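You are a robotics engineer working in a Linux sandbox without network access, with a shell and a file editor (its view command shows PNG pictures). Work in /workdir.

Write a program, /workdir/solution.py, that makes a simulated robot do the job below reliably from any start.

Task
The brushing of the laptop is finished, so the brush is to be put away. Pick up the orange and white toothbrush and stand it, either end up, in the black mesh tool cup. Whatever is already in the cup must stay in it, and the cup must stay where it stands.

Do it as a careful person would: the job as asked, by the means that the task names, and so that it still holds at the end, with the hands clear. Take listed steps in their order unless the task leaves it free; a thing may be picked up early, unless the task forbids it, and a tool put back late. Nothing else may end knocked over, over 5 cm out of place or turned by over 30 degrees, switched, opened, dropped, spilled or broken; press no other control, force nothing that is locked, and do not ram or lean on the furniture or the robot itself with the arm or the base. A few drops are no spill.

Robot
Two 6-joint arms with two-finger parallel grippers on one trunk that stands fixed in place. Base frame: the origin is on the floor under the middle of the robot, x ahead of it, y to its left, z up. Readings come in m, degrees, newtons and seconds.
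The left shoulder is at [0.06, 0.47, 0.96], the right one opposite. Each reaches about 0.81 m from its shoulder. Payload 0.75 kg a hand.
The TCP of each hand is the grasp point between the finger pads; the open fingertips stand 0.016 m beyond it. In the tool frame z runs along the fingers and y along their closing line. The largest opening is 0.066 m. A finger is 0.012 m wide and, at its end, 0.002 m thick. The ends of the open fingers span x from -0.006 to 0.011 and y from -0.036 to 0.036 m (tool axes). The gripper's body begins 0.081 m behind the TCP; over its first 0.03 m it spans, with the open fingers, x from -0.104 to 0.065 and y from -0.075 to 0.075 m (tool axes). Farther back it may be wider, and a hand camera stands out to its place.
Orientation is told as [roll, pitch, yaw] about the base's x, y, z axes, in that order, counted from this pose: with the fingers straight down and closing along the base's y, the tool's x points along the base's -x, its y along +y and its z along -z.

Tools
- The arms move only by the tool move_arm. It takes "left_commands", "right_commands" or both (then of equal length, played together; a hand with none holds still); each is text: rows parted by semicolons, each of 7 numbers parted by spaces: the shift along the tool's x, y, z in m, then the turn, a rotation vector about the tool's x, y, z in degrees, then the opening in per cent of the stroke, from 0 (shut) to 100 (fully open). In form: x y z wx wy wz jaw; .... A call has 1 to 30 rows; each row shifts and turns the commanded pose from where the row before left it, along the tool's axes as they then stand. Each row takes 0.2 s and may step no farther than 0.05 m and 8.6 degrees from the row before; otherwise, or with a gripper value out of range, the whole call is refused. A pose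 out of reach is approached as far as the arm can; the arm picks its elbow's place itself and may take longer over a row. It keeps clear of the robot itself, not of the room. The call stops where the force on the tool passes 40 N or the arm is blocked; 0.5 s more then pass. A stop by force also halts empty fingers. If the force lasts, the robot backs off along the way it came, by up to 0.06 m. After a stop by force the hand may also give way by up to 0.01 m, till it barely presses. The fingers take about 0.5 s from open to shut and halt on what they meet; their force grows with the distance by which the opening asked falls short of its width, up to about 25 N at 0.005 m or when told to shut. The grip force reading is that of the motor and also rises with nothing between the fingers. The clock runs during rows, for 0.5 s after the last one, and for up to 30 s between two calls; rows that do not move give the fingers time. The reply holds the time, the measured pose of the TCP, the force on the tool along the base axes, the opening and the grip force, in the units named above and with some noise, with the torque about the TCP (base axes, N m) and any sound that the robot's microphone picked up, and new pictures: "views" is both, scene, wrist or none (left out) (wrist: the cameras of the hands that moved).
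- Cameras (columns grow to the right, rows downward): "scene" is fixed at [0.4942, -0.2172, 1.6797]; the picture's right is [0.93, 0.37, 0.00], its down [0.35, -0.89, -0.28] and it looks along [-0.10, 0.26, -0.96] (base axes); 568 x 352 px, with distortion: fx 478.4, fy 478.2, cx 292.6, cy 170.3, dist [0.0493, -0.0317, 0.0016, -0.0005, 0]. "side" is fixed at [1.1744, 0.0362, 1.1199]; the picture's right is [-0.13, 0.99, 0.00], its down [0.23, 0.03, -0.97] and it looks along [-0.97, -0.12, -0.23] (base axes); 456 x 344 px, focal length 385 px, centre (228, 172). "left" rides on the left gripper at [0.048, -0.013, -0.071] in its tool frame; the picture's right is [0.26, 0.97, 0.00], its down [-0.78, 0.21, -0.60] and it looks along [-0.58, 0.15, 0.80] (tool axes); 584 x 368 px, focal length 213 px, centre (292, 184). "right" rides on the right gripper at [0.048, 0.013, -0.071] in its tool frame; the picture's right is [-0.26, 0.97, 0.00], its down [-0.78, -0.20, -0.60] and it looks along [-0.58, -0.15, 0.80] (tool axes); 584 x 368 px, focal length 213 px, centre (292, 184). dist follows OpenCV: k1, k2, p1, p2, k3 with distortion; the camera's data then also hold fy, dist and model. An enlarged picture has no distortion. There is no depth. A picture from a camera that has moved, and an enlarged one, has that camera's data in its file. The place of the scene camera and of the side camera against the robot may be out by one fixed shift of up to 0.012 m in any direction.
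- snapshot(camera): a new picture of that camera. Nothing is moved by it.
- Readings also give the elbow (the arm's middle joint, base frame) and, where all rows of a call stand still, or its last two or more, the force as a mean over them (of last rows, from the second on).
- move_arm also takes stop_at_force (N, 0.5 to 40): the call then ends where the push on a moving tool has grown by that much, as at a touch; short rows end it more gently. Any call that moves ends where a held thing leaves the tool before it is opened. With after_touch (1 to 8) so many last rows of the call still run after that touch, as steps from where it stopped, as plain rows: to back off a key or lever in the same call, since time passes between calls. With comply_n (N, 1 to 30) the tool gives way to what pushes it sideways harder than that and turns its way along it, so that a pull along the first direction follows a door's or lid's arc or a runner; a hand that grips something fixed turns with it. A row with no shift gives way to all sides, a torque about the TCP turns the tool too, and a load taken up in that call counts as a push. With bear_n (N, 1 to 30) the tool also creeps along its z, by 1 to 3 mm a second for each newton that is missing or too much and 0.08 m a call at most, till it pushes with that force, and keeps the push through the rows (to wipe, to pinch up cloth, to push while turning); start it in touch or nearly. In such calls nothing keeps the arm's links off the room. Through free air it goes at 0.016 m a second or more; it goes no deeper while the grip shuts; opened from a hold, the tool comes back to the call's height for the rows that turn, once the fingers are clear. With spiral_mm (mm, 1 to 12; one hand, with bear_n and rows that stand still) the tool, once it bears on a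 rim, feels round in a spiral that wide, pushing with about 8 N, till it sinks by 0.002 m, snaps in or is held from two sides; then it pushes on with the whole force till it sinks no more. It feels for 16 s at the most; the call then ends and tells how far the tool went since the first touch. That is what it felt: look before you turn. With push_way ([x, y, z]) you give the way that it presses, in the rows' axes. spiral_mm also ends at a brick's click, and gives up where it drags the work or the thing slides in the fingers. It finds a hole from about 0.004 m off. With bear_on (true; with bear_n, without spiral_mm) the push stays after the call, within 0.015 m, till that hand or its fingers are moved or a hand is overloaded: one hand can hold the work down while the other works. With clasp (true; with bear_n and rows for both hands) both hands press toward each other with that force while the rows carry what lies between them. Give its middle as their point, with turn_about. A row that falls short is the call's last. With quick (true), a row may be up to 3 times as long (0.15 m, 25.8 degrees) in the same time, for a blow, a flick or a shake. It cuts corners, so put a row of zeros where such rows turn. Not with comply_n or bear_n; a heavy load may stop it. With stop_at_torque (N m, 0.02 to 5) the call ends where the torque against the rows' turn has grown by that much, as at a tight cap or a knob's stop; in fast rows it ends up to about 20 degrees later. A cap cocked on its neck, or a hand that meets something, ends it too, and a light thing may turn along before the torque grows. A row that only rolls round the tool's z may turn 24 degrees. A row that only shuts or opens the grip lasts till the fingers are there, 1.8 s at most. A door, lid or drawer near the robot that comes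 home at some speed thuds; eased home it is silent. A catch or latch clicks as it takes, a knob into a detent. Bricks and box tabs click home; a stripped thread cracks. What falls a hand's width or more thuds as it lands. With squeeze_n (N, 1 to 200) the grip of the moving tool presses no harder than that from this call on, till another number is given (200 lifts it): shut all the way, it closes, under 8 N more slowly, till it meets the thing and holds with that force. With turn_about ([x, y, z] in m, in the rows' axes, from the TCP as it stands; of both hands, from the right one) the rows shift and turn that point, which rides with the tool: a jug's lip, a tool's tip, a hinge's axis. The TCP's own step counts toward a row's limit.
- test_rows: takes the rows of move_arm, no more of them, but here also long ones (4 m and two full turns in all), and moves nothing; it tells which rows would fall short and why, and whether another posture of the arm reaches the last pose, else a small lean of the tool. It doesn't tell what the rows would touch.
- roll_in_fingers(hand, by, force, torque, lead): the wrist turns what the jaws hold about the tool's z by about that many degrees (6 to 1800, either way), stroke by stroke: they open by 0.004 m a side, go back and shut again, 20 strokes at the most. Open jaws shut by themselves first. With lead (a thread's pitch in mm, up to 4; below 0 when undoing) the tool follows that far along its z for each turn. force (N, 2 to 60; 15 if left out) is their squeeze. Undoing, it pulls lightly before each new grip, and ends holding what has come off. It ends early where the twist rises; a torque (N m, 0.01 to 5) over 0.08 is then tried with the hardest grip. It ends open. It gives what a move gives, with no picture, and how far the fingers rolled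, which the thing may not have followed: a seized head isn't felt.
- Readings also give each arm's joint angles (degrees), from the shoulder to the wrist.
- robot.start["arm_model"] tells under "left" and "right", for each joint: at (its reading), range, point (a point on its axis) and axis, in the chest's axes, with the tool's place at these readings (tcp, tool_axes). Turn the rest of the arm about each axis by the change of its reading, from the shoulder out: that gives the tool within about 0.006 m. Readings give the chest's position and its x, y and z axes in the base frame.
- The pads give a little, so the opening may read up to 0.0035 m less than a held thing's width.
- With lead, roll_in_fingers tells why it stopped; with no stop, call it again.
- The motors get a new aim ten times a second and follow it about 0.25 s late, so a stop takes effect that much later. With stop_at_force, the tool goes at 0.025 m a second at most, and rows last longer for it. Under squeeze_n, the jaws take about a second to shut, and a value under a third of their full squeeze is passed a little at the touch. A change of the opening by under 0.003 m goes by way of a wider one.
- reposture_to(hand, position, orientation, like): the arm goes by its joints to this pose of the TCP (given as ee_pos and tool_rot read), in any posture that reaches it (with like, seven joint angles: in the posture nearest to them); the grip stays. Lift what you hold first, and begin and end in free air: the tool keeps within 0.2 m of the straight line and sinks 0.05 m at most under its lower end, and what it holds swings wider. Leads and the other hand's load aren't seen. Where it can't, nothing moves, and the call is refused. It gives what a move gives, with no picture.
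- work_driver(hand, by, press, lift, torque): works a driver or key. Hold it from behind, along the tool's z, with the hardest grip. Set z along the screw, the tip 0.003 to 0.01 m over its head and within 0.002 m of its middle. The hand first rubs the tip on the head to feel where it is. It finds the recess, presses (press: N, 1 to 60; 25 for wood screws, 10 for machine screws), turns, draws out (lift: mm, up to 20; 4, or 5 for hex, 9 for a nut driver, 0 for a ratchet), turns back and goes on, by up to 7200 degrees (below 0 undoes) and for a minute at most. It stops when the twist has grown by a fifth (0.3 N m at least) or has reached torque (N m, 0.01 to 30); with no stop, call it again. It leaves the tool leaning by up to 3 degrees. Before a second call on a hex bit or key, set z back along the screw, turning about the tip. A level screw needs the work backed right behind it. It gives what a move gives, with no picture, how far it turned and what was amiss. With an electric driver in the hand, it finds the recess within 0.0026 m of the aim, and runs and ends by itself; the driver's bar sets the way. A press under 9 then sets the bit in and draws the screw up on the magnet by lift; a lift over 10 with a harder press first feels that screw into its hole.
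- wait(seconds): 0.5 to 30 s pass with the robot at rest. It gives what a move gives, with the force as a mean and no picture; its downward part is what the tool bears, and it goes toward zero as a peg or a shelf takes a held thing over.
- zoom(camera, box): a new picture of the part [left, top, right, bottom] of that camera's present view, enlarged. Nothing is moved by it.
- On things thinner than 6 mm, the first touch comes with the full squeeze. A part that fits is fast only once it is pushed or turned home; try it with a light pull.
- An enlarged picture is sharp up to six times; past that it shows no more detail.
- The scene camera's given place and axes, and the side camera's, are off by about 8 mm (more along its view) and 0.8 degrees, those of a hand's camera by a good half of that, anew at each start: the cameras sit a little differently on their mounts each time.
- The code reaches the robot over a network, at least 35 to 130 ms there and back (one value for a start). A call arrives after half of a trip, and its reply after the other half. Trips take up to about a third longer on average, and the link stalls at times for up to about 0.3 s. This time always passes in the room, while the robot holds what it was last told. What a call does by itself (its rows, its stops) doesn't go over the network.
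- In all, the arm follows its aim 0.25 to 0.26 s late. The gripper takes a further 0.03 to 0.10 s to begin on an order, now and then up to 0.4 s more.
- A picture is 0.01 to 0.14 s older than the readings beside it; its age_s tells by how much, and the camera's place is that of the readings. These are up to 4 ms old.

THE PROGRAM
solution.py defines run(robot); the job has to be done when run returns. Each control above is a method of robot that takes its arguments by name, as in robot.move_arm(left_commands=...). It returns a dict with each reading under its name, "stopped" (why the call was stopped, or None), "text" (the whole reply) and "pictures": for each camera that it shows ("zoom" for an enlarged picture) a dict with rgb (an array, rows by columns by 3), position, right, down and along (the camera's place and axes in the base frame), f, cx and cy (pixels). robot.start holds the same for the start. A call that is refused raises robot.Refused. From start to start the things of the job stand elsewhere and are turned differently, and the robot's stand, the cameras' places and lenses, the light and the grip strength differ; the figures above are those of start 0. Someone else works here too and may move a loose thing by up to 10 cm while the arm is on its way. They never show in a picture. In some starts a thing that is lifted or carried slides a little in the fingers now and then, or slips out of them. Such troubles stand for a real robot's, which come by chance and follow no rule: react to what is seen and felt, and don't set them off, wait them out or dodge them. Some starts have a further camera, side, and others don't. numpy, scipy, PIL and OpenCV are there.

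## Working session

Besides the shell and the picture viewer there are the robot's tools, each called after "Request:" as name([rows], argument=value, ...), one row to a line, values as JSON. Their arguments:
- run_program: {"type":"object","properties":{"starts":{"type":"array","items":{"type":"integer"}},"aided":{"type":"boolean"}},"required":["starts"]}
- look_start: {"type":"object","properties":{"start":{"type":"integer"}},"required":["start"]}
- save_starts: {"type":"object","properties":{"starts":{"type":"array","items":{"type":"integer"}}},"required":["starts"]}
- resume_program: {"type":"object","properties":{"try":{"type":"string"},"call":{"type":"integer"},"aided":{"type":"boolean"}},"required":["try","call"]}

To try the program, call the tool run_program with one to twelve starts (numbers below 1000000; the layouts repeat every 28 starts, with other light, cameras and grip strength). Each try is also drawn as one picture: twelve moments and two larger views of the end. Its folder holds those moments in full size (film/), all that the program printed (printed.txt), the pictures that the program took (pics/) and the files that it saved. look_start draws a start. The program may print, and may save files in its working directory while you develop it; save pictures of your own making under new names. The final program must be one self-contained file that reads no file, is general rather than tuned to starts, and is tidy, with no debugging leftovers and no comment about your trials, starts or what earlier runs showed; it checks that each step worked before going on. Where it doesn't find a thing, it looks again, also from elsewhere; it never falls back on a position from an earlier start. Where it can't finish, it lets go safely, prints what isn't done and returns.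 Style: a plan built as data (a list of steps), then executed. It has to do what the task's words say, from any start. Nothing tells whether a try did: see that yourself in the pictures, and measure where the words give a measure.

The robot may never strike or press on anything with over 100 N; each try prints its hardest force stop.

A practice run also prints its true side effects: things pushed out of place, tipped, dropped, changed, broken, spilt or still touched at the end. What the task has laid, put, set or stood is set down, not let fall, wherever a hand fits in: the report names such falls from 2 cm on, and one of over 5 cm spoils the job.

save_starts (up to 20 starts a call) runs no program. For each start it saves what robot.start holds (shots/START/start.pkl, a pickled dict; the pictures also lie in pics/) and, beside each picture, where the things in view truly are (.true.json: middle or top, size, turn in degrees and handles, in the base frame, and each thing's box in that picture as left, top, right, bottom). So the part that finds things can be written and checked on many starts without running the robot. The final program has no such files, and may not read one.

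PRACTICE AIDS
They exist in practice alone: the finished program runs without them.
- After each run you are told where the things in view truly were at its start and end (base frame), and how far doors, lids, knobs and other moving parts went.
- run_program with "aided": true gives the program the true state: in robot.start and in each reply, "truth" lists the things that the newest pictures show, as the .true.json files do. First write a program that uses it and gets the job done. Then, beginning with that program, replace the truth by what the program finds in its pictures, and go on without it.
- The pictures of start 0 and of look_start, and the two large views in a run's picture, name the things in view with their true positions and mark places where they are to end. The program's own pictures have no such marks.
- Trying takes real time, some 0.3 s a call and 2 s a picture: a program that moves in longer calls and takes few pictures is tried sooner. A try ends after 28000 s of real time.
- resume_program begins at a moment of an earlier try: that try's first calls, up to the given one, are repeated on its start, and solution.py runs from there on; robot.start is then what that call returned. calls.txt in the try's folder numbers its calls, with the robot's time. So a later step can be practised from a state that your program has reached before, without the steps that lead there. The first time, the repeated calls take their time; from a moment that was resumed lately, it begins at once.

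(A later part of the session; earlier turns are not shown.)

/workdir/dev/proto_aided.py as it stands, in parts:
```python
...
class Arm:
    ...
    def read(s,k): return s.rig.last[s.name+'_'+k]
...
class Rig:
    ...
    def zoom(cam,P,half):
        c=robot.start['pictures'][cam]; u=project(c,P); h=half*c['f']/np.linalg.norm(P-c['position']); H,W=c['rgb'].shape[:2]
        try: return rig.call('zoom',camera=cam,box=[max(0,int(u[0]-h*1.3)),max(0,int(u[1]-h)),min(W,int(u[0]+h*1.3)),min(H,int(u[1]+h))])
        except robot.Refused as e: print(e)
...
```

View /workdir/dev/cup16218.png

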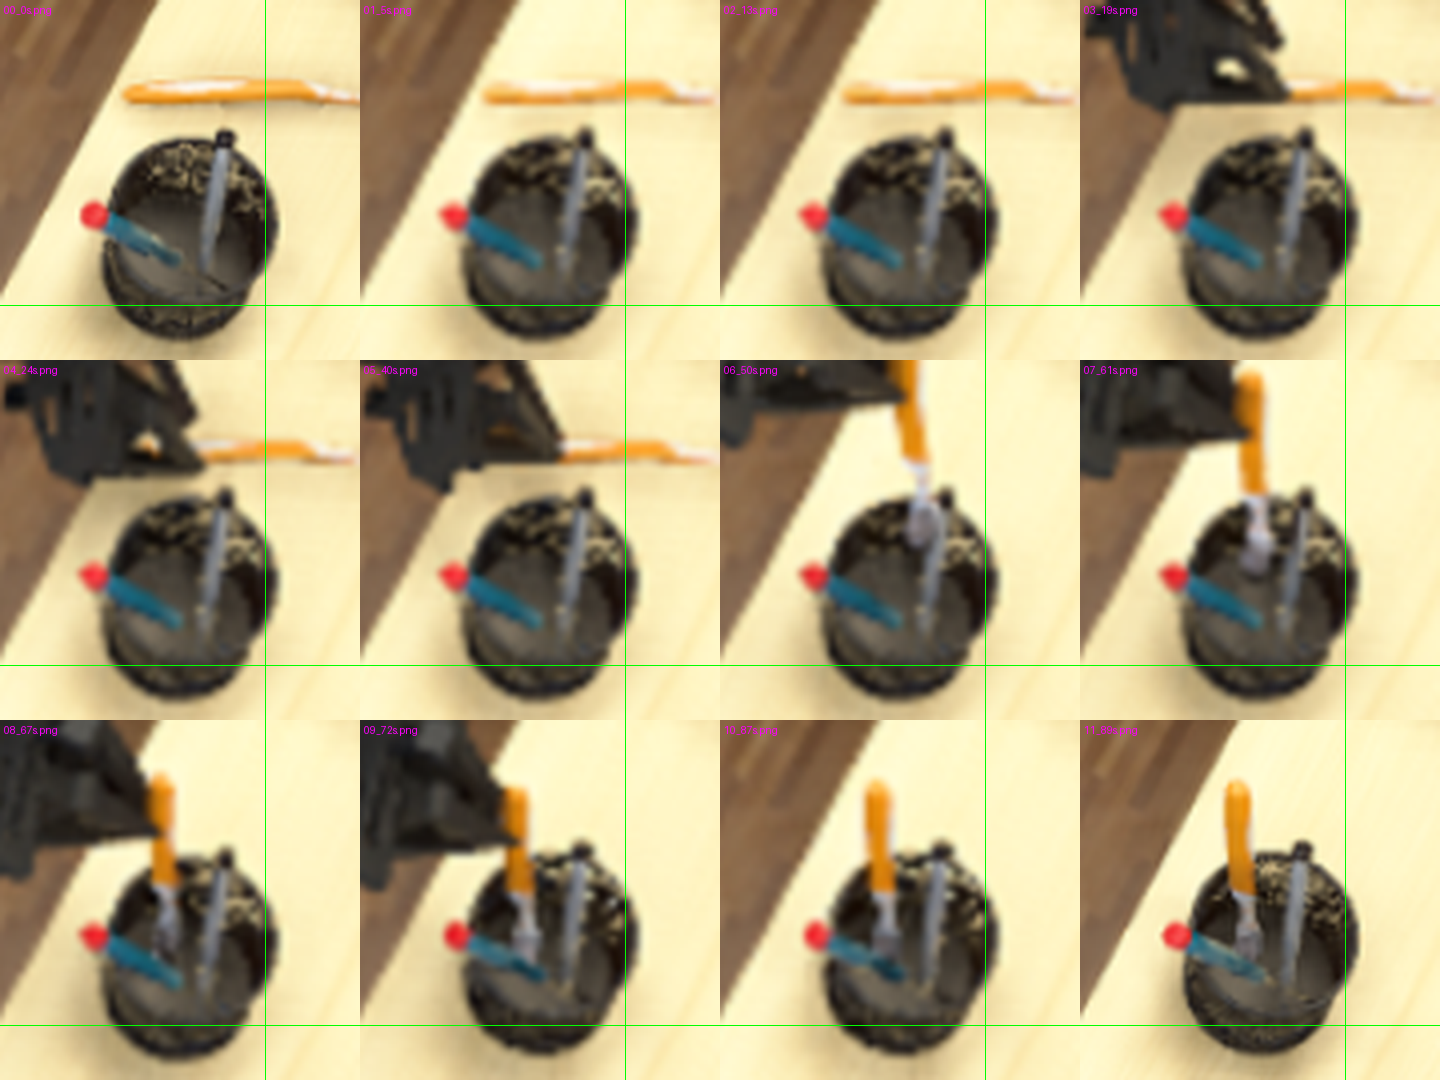

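Request:
run_program(starts=[25551,27625,28662,29699,30736,33847,36958], aided=false)

```text
start 25551: the program ran to its end; ended at 86 s after 62 calls; force stops 0; side effects: none; picture: runs/025_start25551/film.png
truly, at the start (base frame, m): orange toothbrush middle [0.588, -0.006, 0.777], turned 14.0 degrees; mesh tool cup middle [0.53, -0.13, 0.82], turned -90.0 degrees; teal precision screwdriver middle [0.524, -0.146, 0.84], turned -98.0 degrees; grey precision screwdriver middle [0.54, -0.123, 0.83], turned -143.0 degrees; wad of old tape middle [0.519, -0.211, 0.775]; right click key middle [0.49, 0.227, 0.787], slid to -0.0 (shut 0.0, open 0.001); right arrow key middle [0.547, 0.106, 0.787], slid to -0.0 (shut 0.0, open 0.001); down arrow key middle [0.548, 0.126, 0.787], slid to -0.0 (shut 0.0, open 0.001); left arrow key middle [0.548, 0.146, 0.787], slid to -0.0 (shut 0.0, open 0.001); page down key middle [0.559, 0.105, 0.787], slid to -0.0 (shut 0.0, open 0.001); up arrow key middle [0.56, 0.125, 0.787], slid to -0.0 (shut 0.0, open 0.001); touchpad middle [0.518, 0.246, 0.787], slid to -0.0 (shut 0.0, open 0.001); page up key middle [0.56, 0.146, 0.787], slid to -0.0 (shut 0.0, open 0.001); right ctrl key middle [0.558, 0.165, 0.787], slid to -0.0 (shut 0.0, open 0.001); menu key middle [0.559, 0.183, 0.787], slid to -0.0 (shut 0.0, open 0.001); right shift key middle [0.575, 0.119, 0.787], slid to -0.0 (shut 0.0, open 0.001)
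truly, at the end (base frame, m): orange toothbrush middle [0.5, -0.12, 0.866], turned -24.0 degrees; mesh tool cup middle [0.53, -0.13, 0.82], turned -90.0 degrees; teal precision screwdriver middle [0.524, -0.146, 0.84], turned -98.0 degrees; right click key middle [0.49, 0.227, 0.787], slid to -0.0 (shut 0.0, open 0.001); touchpad middle [0.518, 0.246, 0.787], slid to -0.0 (shut 0.0, open 0.001); wad of old tape middle [0.5, -0.48, 0.775]; fn key middle [0.562, 0.329, 0.787], slid to -0.0 (shut 0.0, open 0.001); home key middle [0.562, 0.314, 0.787], slid to -0.0 (shut 0.0, open 0.001); left ctrl key middle [0.562, 0.348, 0.787], slid to -0.0 (shut 0.0, open 0.001); left alt key middle [0.561, 0.297, 0.787], slid to -0.0 (shut 0.0, open 0.001); wad of old tape middle [0.519, -0.211, 0.775]; grey precision screwdriver middle [0.541, -0.123, 0.83], turned -142.0 degrees; space key middle [0.56, 0.248, 0.787], slid to -0.0 (shut 0.0, open 0.001); row of bristles middle [0.512, -0.128, 0.801], turned to -0.0 degrees (shut -55.0, open 55.0); letter z key middle [0.579, 0.319, 0.787], slid to -0.0 (shut 0.0, open 0.001); left shift key middle [0.58, 0.343, 0.787], slid to -0.0 (shut 0.0, open 0.001)
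truly, parts that move: right click key slides from 0 (shut) to 1 (open) mm: -0 at the start, -0 to -0 on the way, -0 at the end; right arrow key slides from 0 (shut) to 1 (open) mm: -0 at the start, -0 to -0 on the way, -0 at the end; down arrow key slides from 0 (shut) to 1 (open) mm: -0 at the start, -0 to -0 on the way, -0 at the end; left arrow key slides from 0 (shut) to 1 (open) mm: -0 at the start, -0 to -0 on the way, -0 at the end; page down key slides from 0 (shut) to 1 (open) mm: -0 at the start, -0 to -0 on the way, -0 at the end; up arrow key slides from 0 (shut) to 1 (open) mm: -0 at the start, -0 to -0 on the way, -0 at the end; touchpad slides from 0 (shut) to 1 (open) mm: -0 at the start, -0 to -0 on the way, -0 at the end; page up key slides from 0 (shut) to 1 (open) mm: -0 at the start, -0 to -0 on the way, -0 at the end
The toothbrush stands in the cup.

start 27625: the program ran to its end; ended at 88 s after 63 calls; force stops 0; side effects: none; picture: runs/025_start27625/film.png
truly, at the start (base frame, m): orange toothbrush middle [0.553, -0.023, 0.777], turned 18.0 degrees; mesh tool cup middle [0.53, -0.13, 0.82], turned -90.0 degrees; teal precision screwdriver middle [0.524, -0.146, 0.84], turned -98.0 degrees; grey precision screwdriver middle [0.54, -0.123, 0.83], turned -143.0 degrees; right click key middle [0.49, 0.227, 0.787], slid to -0.0 (shut 0.0, open 0.001); right arrow key middle [0.547, 0.106, 0.787], slid to -0.0 (shut 0.0, open 0.001); down arrow key middle [0.548, 0.126, 0.787], slid to -0.0 (shut 0.0, open 0.001); left arrow key middle [0.548, 0.146, 0.787], slid to -0.0 (shut 0.0, open 0.001); page down key middle [0.559, 0.105, 0.787], slid to -0.0 (shut 0.0, open 0.001); up arrow key middle [0.56, 0.125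, 0.787], slid to -0.0 (shut 0.0, open 0.001); page up key middle [0.56, 0.146, 0.787], slid to -0.0 (shut 0.0, open 0.001); right ctrl key middle [0.558, 0.165, 0.787], slid to -0.0 (shut 0.0, open 0.001); touchpad middle [0.518, 0.246, 0.787], slid to -0.0 (shut 0.0, open 0.001); right shift key middle [0.575, 0.119, 0.787], slid to -0.0 (shut 0.0, open 0.001); menu key middle [0.559, 0.183, 0.787], slid to -0.0 (shut 0.0, open 0.001); wad of old tape middle [0.519, -0.211, 0.775]
truly, at the end (base frame, m): orange toothbrush middle [0.5, -0.114, 0.867], turned -31.0 degrees; mesh tool cup middle [0.53, -0.13, 0.82], turned -90.0 degrees; teal precision screwdriver middle [0.524, -0.146, 0.84], turned -98.0 degrees; right click key middle [0.49, 0.227, 0.787], slid to -0.0 (shut 0.0, open 0.001); touchpad middle [0.518, 0.246, 0.787], slid to -0.0 (shut 0.0, open 0.001); wad of old tape middle [0.5, -0.48, 0.775]; wad of old tape middle [0.519, -0.211, 0.775]; grey precision screwdriver middle [0.541, -0.123, 0.83], turned -142.0 degrees; fn key middle [0.562, 0.329, 0.787], slid to -0.0 (shut 0.0, open 0.001); home key middle [0.562, 0.314, 0.787], slid to -0.0 (shut 0.0, open 0.001); left ctrl key middle [0.562, 0.348, 0.787], slid to -0.0 (shut 0.0, open 0.001); left alt key middle [0.561, 0.297, 0.787], slid to -0.0 (shut 0.0, open 0.001); space key middle [0.56, 0.248, 0.787], slid to -0.0 (shut 0.0, open 0.001); row of bristles middle [0.516, -0.125, 0.802], turned to -0.0 degrees (shut -55.0, open 55.0); row of bristles middle [0.516, -0.125, 0.799], turned to -0.0 degrees (shut -55.0, open 55.0); row of bristles middle [0.517, -0.126, 0.797], turned to -0.0 degrees (shut -55.0, open 55.0)
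truly, parts that move: right click key slides from 0 (shut) to 1 (open) mm: -0 at the start, -0 to -0 on the way, -0 at the end; right arrow key slides from 0 (shut) to 1 (open) mm: -0 at the start, -0 to -0 on the way, -0 at the end; down arrow key slides from 0 (shut) to 1 (open) mm: -0 at the start, -0 to -0 on the way, -0 at the end; left arrow key slides from 0 (shut) to 1 (open) mm: -0 at the start, -0 to -0 on the way, -0 at the end; page down key slides from 0 (shut) to 1 (open) mm: -0 at the start, -0 to -0 on the way, -0 at the end; up arrow key slides from 0 (shut) to 1 (open) mm: -0 at the start, -0 to -0 on the way, -0 at the end; page up key slides from 0 (shut) to 1 (open) mm: -0 at the start, -0 to -0 on the way, -0 at the end; right ctrl key slides from 0 (shut) to 1 (open) mm: -0 at the start, -0 to -0 on the way, -0 at the end
The toothbrush stands in the cup.

start 28662: the program ran to its end; ended at 86 s after 64 calls; force stops 0; side effects: none; picture: runs/025_start28662/film.png
truly, at the start (base frame, m): orange toothbrush middle [0.566, 0.023, 0.777], turned -165.0 degrees; mesh tool cup middle [0.53, -0.13, 0.82], turned -90.0 degrees; teal precision screwdriver middle [0.524, -0.146, 0.84], turned -98.0 degrees; right click key middle [0.49, 0.227, 0.787], slid to -0.0 (shut 0.0, open 0.001); right arrow key middle [0.547, 0.106, 0.787], slid to -0.0 (shut 0.0, open 0.001); grey precision screwdriver middle [0.54, -0.123, 0.83], turned -143.0 degrees; down arrow key middle [0.548, 0.126, 0.787], slid to -0.0 (shut 0.0, open 0.001); left arrow key middle [0.548, 0.146, 0.787], slid to -0.0 (shut 0.0, open 0.001); page down key middle [0.559, 0.105, 0.787], slid to -0.0 (shut 0.0, open 0.001); up arrow key middle [0.56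, 0.125, 0.787], slid to -0.0 (shut 0.0, open 0.001); touchpad middle [0.518, 0.246, 0.787], slid to -0.0 (shut 0.0, open 0.001); page up key middle [0.56, 0.146, 0.787], slid to -0.0 (shut 0.0, open 0.001); right ctrl key middle [0.558, 0.165, 0.787], slid to -0.0 (shut 0.0, open 0.001); menu key middle [0.559, 0.183, 0.787], slid to -0.0 (shut 0.0, open 0.001); right shift key middle [0.575, 0.119, 0.787], slid to -0.0 (shut 0.0, open 0.001); right alt key middle [0.559, 0.199, 0.787], slid to -0.0 (shut 0.0, open 0.001)
truly, at the end (base frame, m): orange toothbrush middle [0.496, -0.131, 0.866], turned 176.0 degrees; mesh tool cup middle [0.53, -0.13, 0.82], turned -90.0 degrees; row of bristles middle [0.477, -0.128, 0.955], turned to 0.0 degrees (shut -55.0, open 55.0); row of bristles middle [0.477, -0.128, 0.952], turned to 0.0 degrees (shut -55.0, open 55.0); row of bristles middle [0.478, -0.128, 0.949], turned to 0.0 degrees (shut -55.0, open 55.0); row of bristles middle [0.479, -0.128, 0.946], turned to 0.0 degrees (shut -55.0, open 55.0); row of bristles middle [0.479, -0.128, 0.943], turned to 0.0 degrees (shut -55.0, open 55.0); row of bristles middle [0.48, -0.128, 0.94], turned to 0.0 degrees (shut -55.0, open 55.0); row of bristles middle [0.481, -0.128, 0.937], turned to 0.0 degrees (shut -55.0, open 55.0); row of bristles middle [0.482, -0.128, 0.935], turned to 0.0 degrees (shut -55.0, open 55.0); row of bristles middle [0.482, -0.128, 0.932], turned to 0.0 degrees (shut -55.0, open 55.0); teal precision screwdriver middle [0.524, -0.146, 0.84], turned -98.0 degrees; right click key middle [0.49, 0.227, 0.787], slid to -0.0 (shut 0.0, open 0.001); touchpad middle [0.518, 0.246, 0.787], slid to -0.0 (shut 0.0, open 0.001); fn key middle [0.562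, 0.329, 0.787], slid to -0.0 (shut 0.0, open 0.001); wad of old tape middle [0.5, -0.48, 0.775]
truly, parts that move: right click key slides from 0 (shut) to 1 (open) mm: -0 at the start, -0 to -0 on the way, -0 at the end; right arrow key slides from 0 (shut) to 1 (open) mm: -0 at the start, -0 to -0 on the way, -0 at the end; down arrow key slides from 0 (shut) to 1 (open) mm: -0 at the start, -0 to -0 on the way, -0 at the end; left arrow key slides from 0 (shut) to 1 (open) mm: -0 at the start, -0 to -0 on the way, -0 at the end; page down key slides from 0 (shut) to 1 (open) mm: -0 at the start, -0 to -0 on the way, -0 at the end; up arrow key slides from 0 (shut) to 1 (open) mm: -0 at the start, -0 to -0 on the way, -0 at the end; touchpad slides from 0 (shut) to 1 (open) mm: -0 at the start, -0 to -0 on the way, -0 at the end; page up key slides from 0 (shut) to 1 (open) mm: -0 at the start, -0 to -0 on the way, -0 at the end
The toothbrush stands in the cup.

start 29699: the program ran to its end; ended at 79 s after 62 calls; force stops 0; side effects: none; picture: runs/025_start29699/film.png
truly, at the start (base frame, m): orange toothbrush middle [0.587, -0.014, 0.777], turned 11.0 degrees; mesh tool cup middle [0.58, -0.13, 0.82], turned -90.0 degrees; teal precision screwdriver middle [0.574, -0.146, 0.84], turned -98.0 degrees; grey precision screwdriver middle [0.59, -0.123, 0.83], turned -143.0 degrees; wad of old tape middle [0.569, -0.211, 0.775]; right click key middle [0.54, 0.227, 0.787], slid to -0.0 (shut 0.0, open 0.001); right arrow key middle [0.597, 0.106, 0.787], slid to -0.0 (shut 0.0, open 0.001); down arrow key middle [0.598, 0.126, 0.787], slid to -0.0 (shut 0.0, open 0.001); page down key middle [0.609, 0.105, 0.787], slid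 to -0.0 (shut 0.0, open 0.001); up arrow key middle [0.61, 0.125, 0.787], slid to -0.0 (shut 0.0, open 0.001); touchpad middle [0.568, 0.246, 0.787], slid to -0.0 (shut 0.0, open 0.001); right shift key middle [0.625, 0.119, 0.787], slid to -0.0 (shut 0.0, open 0.001)
truly, at the end (base frame, m): orange toothbrush middle [0.553, -0.139, 0.858], turned 5.0 degrees; mesh tool cup middle [0.58, -0.13, 0.82], turned -90.0 degrees; teal precision screwdriver middle [0.574, -0.146, 0.84], turned -98.0 degrees; right click key middle [0.54, 0.227, 0.787], slid to -0.0 (shut 0.0, open 0.001); touchpad middle [0.568, 0.246, 0.787], slid to -0.0 (shut 0.0, open 0.001); wad of old tape middle [0.569, -0.211, 0.775]; wad of old tape middle [0.55, -0.48, 0.775]; grey precision screwdriver middle [0.591, -0.123, 0.83], turned -142.0 degrees; left ctrl key middle [0.612, 0.348, 0.787], slid to -0.0 (shut 0.0, open 0.001)
truly, parts that move: right click key slides from 0 (shut) to 1 (open) mm: -0 at the start, -0 to -0 on the way, -0 at the end; right arrow key slides from 0 (shut) to 1 (open) mm: -0 at the start, -0 to -0 on the way, -0 at the end; down arrow key slides from 0 (shut) to 1 (open) mm: -0 at the start, -0 to -0 on the way, -0 at the end; page down key slides from 0 (shut) to 1 (open) mm: -0 at the start, -0 to -0 on the way, -0 at the end; up arrow key slides from 0 (shut) to 1 (open) mm: -0 at the start, -0 to -0 on the way, -0 at the end; touchpad slides from 0 (shut) to 1 (open) mm: -0 at the start, -0 to -0 on the way, -0 at the end; right shift key slides from 0 (shut) to 1 (open) mm: -0 at the start, -0 to -0 on the way, -0 at the end; left ctrl key slides from 0 (shut) to 1 (open) mm: -0 at the start, -0 to -0 on the way, -0 at the end
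The toothbrush stands in the cup.

start 30736: the program ran to its end; ended at 77 s after 56 calls; force stops 0; side effects: none; picture: runs/025_start30736/film.png
truly, at the start (base frame, m): orange toothbrush middle [0.554, -0.002, 0.777], turned 172.0 degrees; mesh tool cup middle [0.53, -0.13, 0.82], turned -90.0 degrees; teal precision screwdriver middle [0.524, -0.146, 0.84], turned -98.0 degrees; grey precision screwdriver middle [0.54, -0.123, 0.83], turned -143.0 degrees; right click key middle [0.49, 0.227, 0.787], slid to -0.0 (shut 0.0, open 0.001); right arrow key middle [0.547, 0.106, 0.787], slid to -0.0 (shut 0.0, open 0.001); down arrow key middle [0.548, 0.126, 0.787], slid to -0.0 (shut 0.0, open 0.001); left arrow key middle [0.548, 0.146, 0.787], slid to -0.0 (shut 0.0, open 0.001); page down key middle [0.559, 0.105, 0.787], slid to -0.0 (shut 0.0, open 0.001); wad of old tape middle [0.519, -0.211, 0.775]; up arrow key middle [0.56, 0.125, 0.787], slid to -0.0 (shut 0.0, open 0.001); page up key middle [0.56, 0.146, 0.787], slid to -0.0 (shut 0.0, open 0.001); right ctrl key middle [0.558, 0.165, 0.787], slid to -0.0 (shut 0.0, open 0.001); touchpad middle [0.518, 0.246, 0.787], slid to -0.0 (shut 0.0, open 0.001); right shift key middle [0.575, 0.119, 0.787], slid to -0.0 (shut 0.0, open 0.001); menu key middle [0.559, 0.183, 0.787], slid to -0.0 (shut 0.0, open 0.001)
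truly, at the end (base frame, m): orange toothbrush middle [0.508, -0.121, 0.855], turned 164.0 degrees; mesh tool cup middle [0.53, -0.13, 0.82], turned -90.0 degrees; row of bristles middle [0.466, -0.109, 0.935], turned to 0.0 degrees (shut -55.0, open 55.0); row of bristles middle [0.467, -0.11, 0.932], turned to 0.0 degrees (shut -55.0, open 55.0); row of bristles middle [0.469, -0.11, 0.93], turned to 0.0 degrees (shut -55.0, open 55.0); row of bristles middle [0.47, -0.111, 0.927], turned to 0.0 degrees (shut -55.0, open 55.0); row of bristles middle [0.472, -0.111, 0.924], turned to 0.0 degrees (shut -55.0, open 55.0); row of bristles middle [0.473, -0.111, 0.922], turned to 0.0 degrees (shut -55.0, open 55.0); row of bristles middle [0.474, -0.112, 0.919], turned to 0.0 degrees (shut -55.0, open 55.0); row of bristles middle [0.476, -0.112, 0.917], turned to 0.0 degrees (shut -55.0, open 55.0); row of bristles middle [0.477, -0.113, 0.914], turned to 0.0 degrees (shut -55.0, open 55.0); teal precision screwdriver middle [0.525, -0.145, 0.839], turned -98.0 degrees; right click key middle [0.49, 0.227, 0.787], slid to -0.0 (shut 0.0, open 0.001); touchpad middle [0.518, 0.246, 0.787], slid to -0.0 (shut 0.0, open 0.001); fn key middle [0.562, 0.329, 0.787], slid to -0.0 (shut 0.0, open 0.001); home key middle [0.562, 0.314, 0.787], slid to -0.0 (shut 0.0, open 0.001)
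truly, parts that move: right click key slides from 0 (shut) to 1 (open) mm: -0 at the start, -0 to -0 on the way, -0 at the end; right arrow key slides from 0 (shut) to 1 (open) mm: -0 at the start, -0 to -0 on the way, -0 at the end; down arrow key slides from 0 (shut) to 1 (open) mm: -0 at the start, -0 to -0 on the way, -0 at the end; left arrow key slides from 0 (shut) to 1 (open) mm: -0 at the start, -0 to -0 on the way, -0 at the end; page down key slides from 0 (shut) to 1 (open) mm: -0 at the start, -0 to -0 on the way, -0 at the end; up arrow key slides from 0 (shut) to 1 (open) mm: -0 at the start, -0 to -0 on the way, -0 at the end; page up key slides from 0 (shut) to 1 (open) mm: -0 at the start, -0 to -0 on the way, -0 at the end; right ctrl key slides from 0 (shut) to 1 (open) mm: -0 at the start, -0 to -0 on the way, -0 at the end
The toothbrush stands in the cup.

start 33847: the program ran to its end; ended at 68 s after 51 calls; force stops 0; side effects: none; picture: runs/025_start33847/film.png
truly, at the start (base frame, m): orange toothbrush middle [0.593, -0.026, 0.777], turned 0.0 degrees; mesh tool cup middle [0.58, -0.13, 0.82], turned -90.0 degrees; teal precision screwdriver middle [0.574, -0.146, 0.84], turned -98.0 degrees; grey precision screwdriver middle [0.59, -0.123, 0.83], turned -143.0 degrees; wad of old tape middle [0.569, -0.211, 0.775]; right click key middle [0.541, 0.227, 0.787], slid to -0.0 (shut 0.0, open 0.001); right arrow key middle [0.597, 0.105, 0.787], slid to -0.0 (shut 0.0, open 0.001); down arrow key middle [0.598, 0.126, 0.787], slid to -0.0 (shut 0.0, open 0.001); left arrow key middle [0.598, 0.146, 0.787], slid to -0.0 (shut 0.0, open 0.001); touchpad middle [0.568, 0.246, 0.787], slid to -0.0 (shut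 0.0, open 0.001); page down key middle [0.609, 0.105, 0.787], slid to -0.0 (shut 0.0, open 0.001); up arrow key middle [0.61, 0.125, 0.787], slid to -0.0 (shut 0.0, open 0.001); page up key middle [0.61, 0.146, 0.787], slid to -0.0 (shut 0.0, open 0.001); right ctrl key middle [0.608, 0.165, 0.787], slid to -0.0 (shut 0.0, open 0.001); wad of old tape middle [0.55, -0.48, 0.775]; menu key middle [0.609, 0.183, 0.787], slid to -0.0 (shut 0.0, open 0.001)
truly, at the end (base frame, m): orange toothbrush middle [0.557, -0.116, 0.857], turned -30.0 degrees; mesh tool cup middle [0.58, -0.13, 0.82], turned -90.0 degrees; teal precision screwdriver middle [0.575, -0.145, 0.839], turned -93.0 degrees; right click key middle [0.541, 0.227, 0.787], slid to -0.0 (shut 0.0, open 0.001); touchpad middle [0.568, 0.246, 0.787], slid to -0.0 (shut 0.0, open 0.001); wad of old tape middle [0.55, -0.48, 0.775]; fn key middle [0.612, 0.329, 0.787], slid to -0.0 (shut 0.0, open 0.001); left ctrl key middle [0.612, 0.348, 0.787], slid to -0.0 (shut 0.0, open 0.001); home key middle [0.612, 0.314, 0.787], slid to -0.0 (shut 0.0, open 0.001); wad of old tape middle [0.569, -0.211, 0.775]; left alt key middle [0.611, 0.297, 0.787], slid to -0.0 (shut 0.0, open 0.001)
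truly, parts that move: right click key slides from 0 (shut) to 1 (open) mm: -0 at the start, -0 to -0 on the way, -0 at the end; right arrow key slides from 0 (shut) to 1 (open) mm: -0 at the start, -0 to -0 on the way, -0 at the end; down arrow key slides from 0 (shut) to 1 (open) mm: -0 at the start, -0 to -0 on the way, -0 at the end; left arrow key slides from 0 (shut) to 1 (open) mm: -0 at the start, -0 to -0 on the way, -0 at the end; touchpad slides from 0 (shut) to 1 (open) mm: -0 at the start, -0 to -0 on the way, -0 at the end; page down key slides from 0 (shut) to 1 (open) mm: -0 at the start, -0 to -0 on the way, -0 at the end; up arrow key slides from 0 (shut) to 1 (open) mm: -0 at the start, -0 to -0 on the way, -0 at the end; page up key slides from 0 (shut) to 1 (open) mm: -0 at the start, -0 to -0 on the way, -0 at the end
The toothbrush stands in the cup.

start 36958: the program ran to its end; ended at 82 s after 66 calls; force stops 0; side effects: none; picture: runs/025_start36958/film.png
truly, at the start (base frame, m): orange toothbrush middle [0.544, -0.017, 0.777], turned 20.0 degrees; mesh tool cup middle [0.53, -0.13, 0.82], turned -90.0 degrees; teal precision screwdriver middle [0.524, -0.146, 0.84], turned -98.0 degrees; grey precision screwdriver middle [0.54, -0.123, 0.83], turned -143.0 degrees; wad of old tape middle [0.519, -0.211, 0.775]; right click key middle [0.49, 0.227, 0.787], slid to -0.0 (shut 0.0, open 0.001); right arrow key middle [0.547, 0.106, 0.787], slid to -0.0 (shut 0.0, open 0.001); down arrow key middle [0.548, 0.126, 0.787], slid to -0.0 (shut 0.0, open 0.001); left arrow key middle [0.548, 0.146, 0.787], slid to -0.0 (shut 0.0, open 0.001); page down key middle [0.559, 0.105, 0.787], slid to -0.0 (shut 0.0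, open 0.001); up arrow key middle [0.56, 0.125, 0.787], slid to -0.0 (shut 0.0, open 0.001); touchpad middle [0.518, 0.246, 0.787], slid to -0.0 (shut 0.0, open 0.001); page up key middle [0.56, 0.146, 0.787], slid to -0.0 (shut 0.0, open 0.001); right ctrl key middle [0.558, 0.165, 0.787], slid to -0.0 (shut 0.0, open 0.001); menu key middle [0.559, 0.183, 0.787], slid to -0.0 (shut 0.0, open 0.001); right shift key middle [0.575, 0.119, 0.787], slid to -0.0 (shut 0.0, open 0.001)
truly, at the end (base frame, m): orange toothbrush middle [0.498, -0.118, 0.866], turned -31.0 degrees; mesh tool cup middle [0.53, -0.13, 0.82], turned -90.0 degrees; teal precision screwdriver middle [0.524, -0.146, 0.84], turned -98.0 degrees; right click key middle [0.49, 0.227, 0.787], slid to -0.0 (shut 0.0, open 0.001); touchpad middle [0.518, 0.246, 0.787], slid to -0.0 (shut 0.0, open 0.001); wad of old tape middle [0.519, -0.211, 0.775]; fn key middle [0.562, 0.329, 0.787], slid to -0.0 (shut 0.0, open 0.001); home key middle [0.562, 0.314, 0.787], slid to -0.0 (shut 0.0, open 0.001); left ctrl key middle [0.562, 0.348, 0.787], slid to -0.0 (shut 0.0, open 0.001); left alt key middle [0.561, 0.297, 0.787], slid to -0.0 (shut 0.0, open 0.001); grey precision screwdriver middle [0.541, -0.123, 0.83], turned -142.0 degrees; wad of old tape middle [0.5, -0.48, 0.775]; space key middle [0.56, 0.248, 0.787], slid to -0.0 (shut 0.0, open 0.001); row of bristles middle [0.515, -0.129, 0.803], turned to -0.0 degrees (shut -55.0, open 55.0); row of bristles middle [0.516, -0.13, 0.8], turned to -0.0 degrees (shut -55.0, open 55.0); letter z key middle [0.579, 0.319, 0.787], slid to -0.0 (shut 0.0, open 0.001)
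truly, parts that move: right click key slides from 0 (shut) to 1 (open) mm: -0 at the start, -0 to -0 on the way, -0 at the end; right arrow key slides from 0 (shut) to 1 (open) mm: -0 at the start, -0 to -0 on the way, -0 at the end; down arrow key slides from 0 (shut) to 1 (open) mm: -0 at the start, -0 to -0 on the way, -0 at the end; left arrow key slides from 0 (shut) to 1 (open) mm: -0 at the start, -0 to -0 on the way, -0 at the end; page down key slides from 0 (shut) to 1 (open) mm: -0 at the start, -0 to -0 on the way, -0 at the end; up arrow key slides from 0 (shut) to 1 (open) mm: -0 at the start, -0 to -0 on the way, -0 at the end; touchpad slides from 0 (shut) to 1 (open) mm: -0 at the start, -0 to -0 on the way, -0 at the end; page up key slides from 0 (shut) to 1 (open) mm: -0 at the start, -0 to -0 on the way, -0 at the end
The toothbrush stands in the cup.
```

```bash
cd /workdir && python3 - <<'EOF'
import glob, hashlib
from PIL import Image, ImageDraw
ref = hashlib.md5(open('solution.py','rb').read()).hexdigest()
runs = sorted(d for n in ('022','023','024','025') for d in glob.glob(f'runs/{n}_start*'))
print(len(runs), 'same file:', sum(hashlib.md5(open(r+'/solution.py','rb').read()).hexdigest()==ref for r in runs))
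print('printed:', {open(r+'/printed.txt').read().strip() for r in runs})
T=220
sheet = Image.new('RGB', (7*T, 4*T))
for i,r in enumerate(runs):
    f = sorted(glob.glob(r+'/pics/*zoom.png'))[-1]
    im = Image.open(f).convert('RGB'); w,h = im.size
    t = im.crop((int(w*.15),int(h*.15),int(w*.85),int(h*.85))).resize((T,T), Image.LANCZOS)
    ImageDraw.Draw(t).text((4,4), r.split('start')[1], fill=(255,0,255))
    sheet.paste(t, (T*(i%7), T*(i//7)))
sheet.save('dev/ends28.png')
EOF
```

```text
28 same file: 28
printed: {'The toothbrush stands in the cup.'}
```

View /workdir/dev/ends28.png

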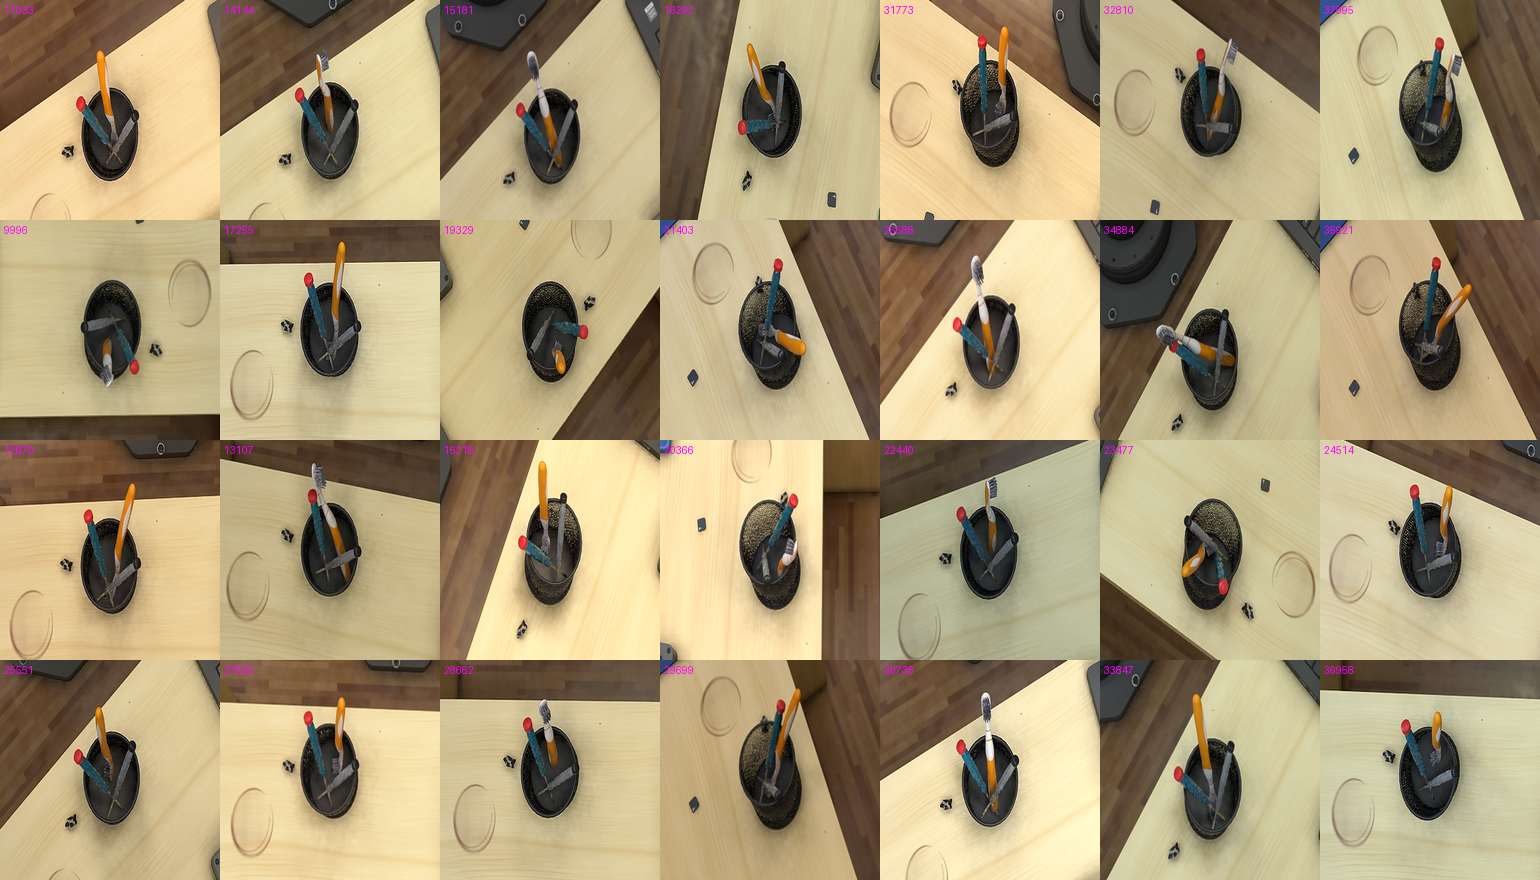

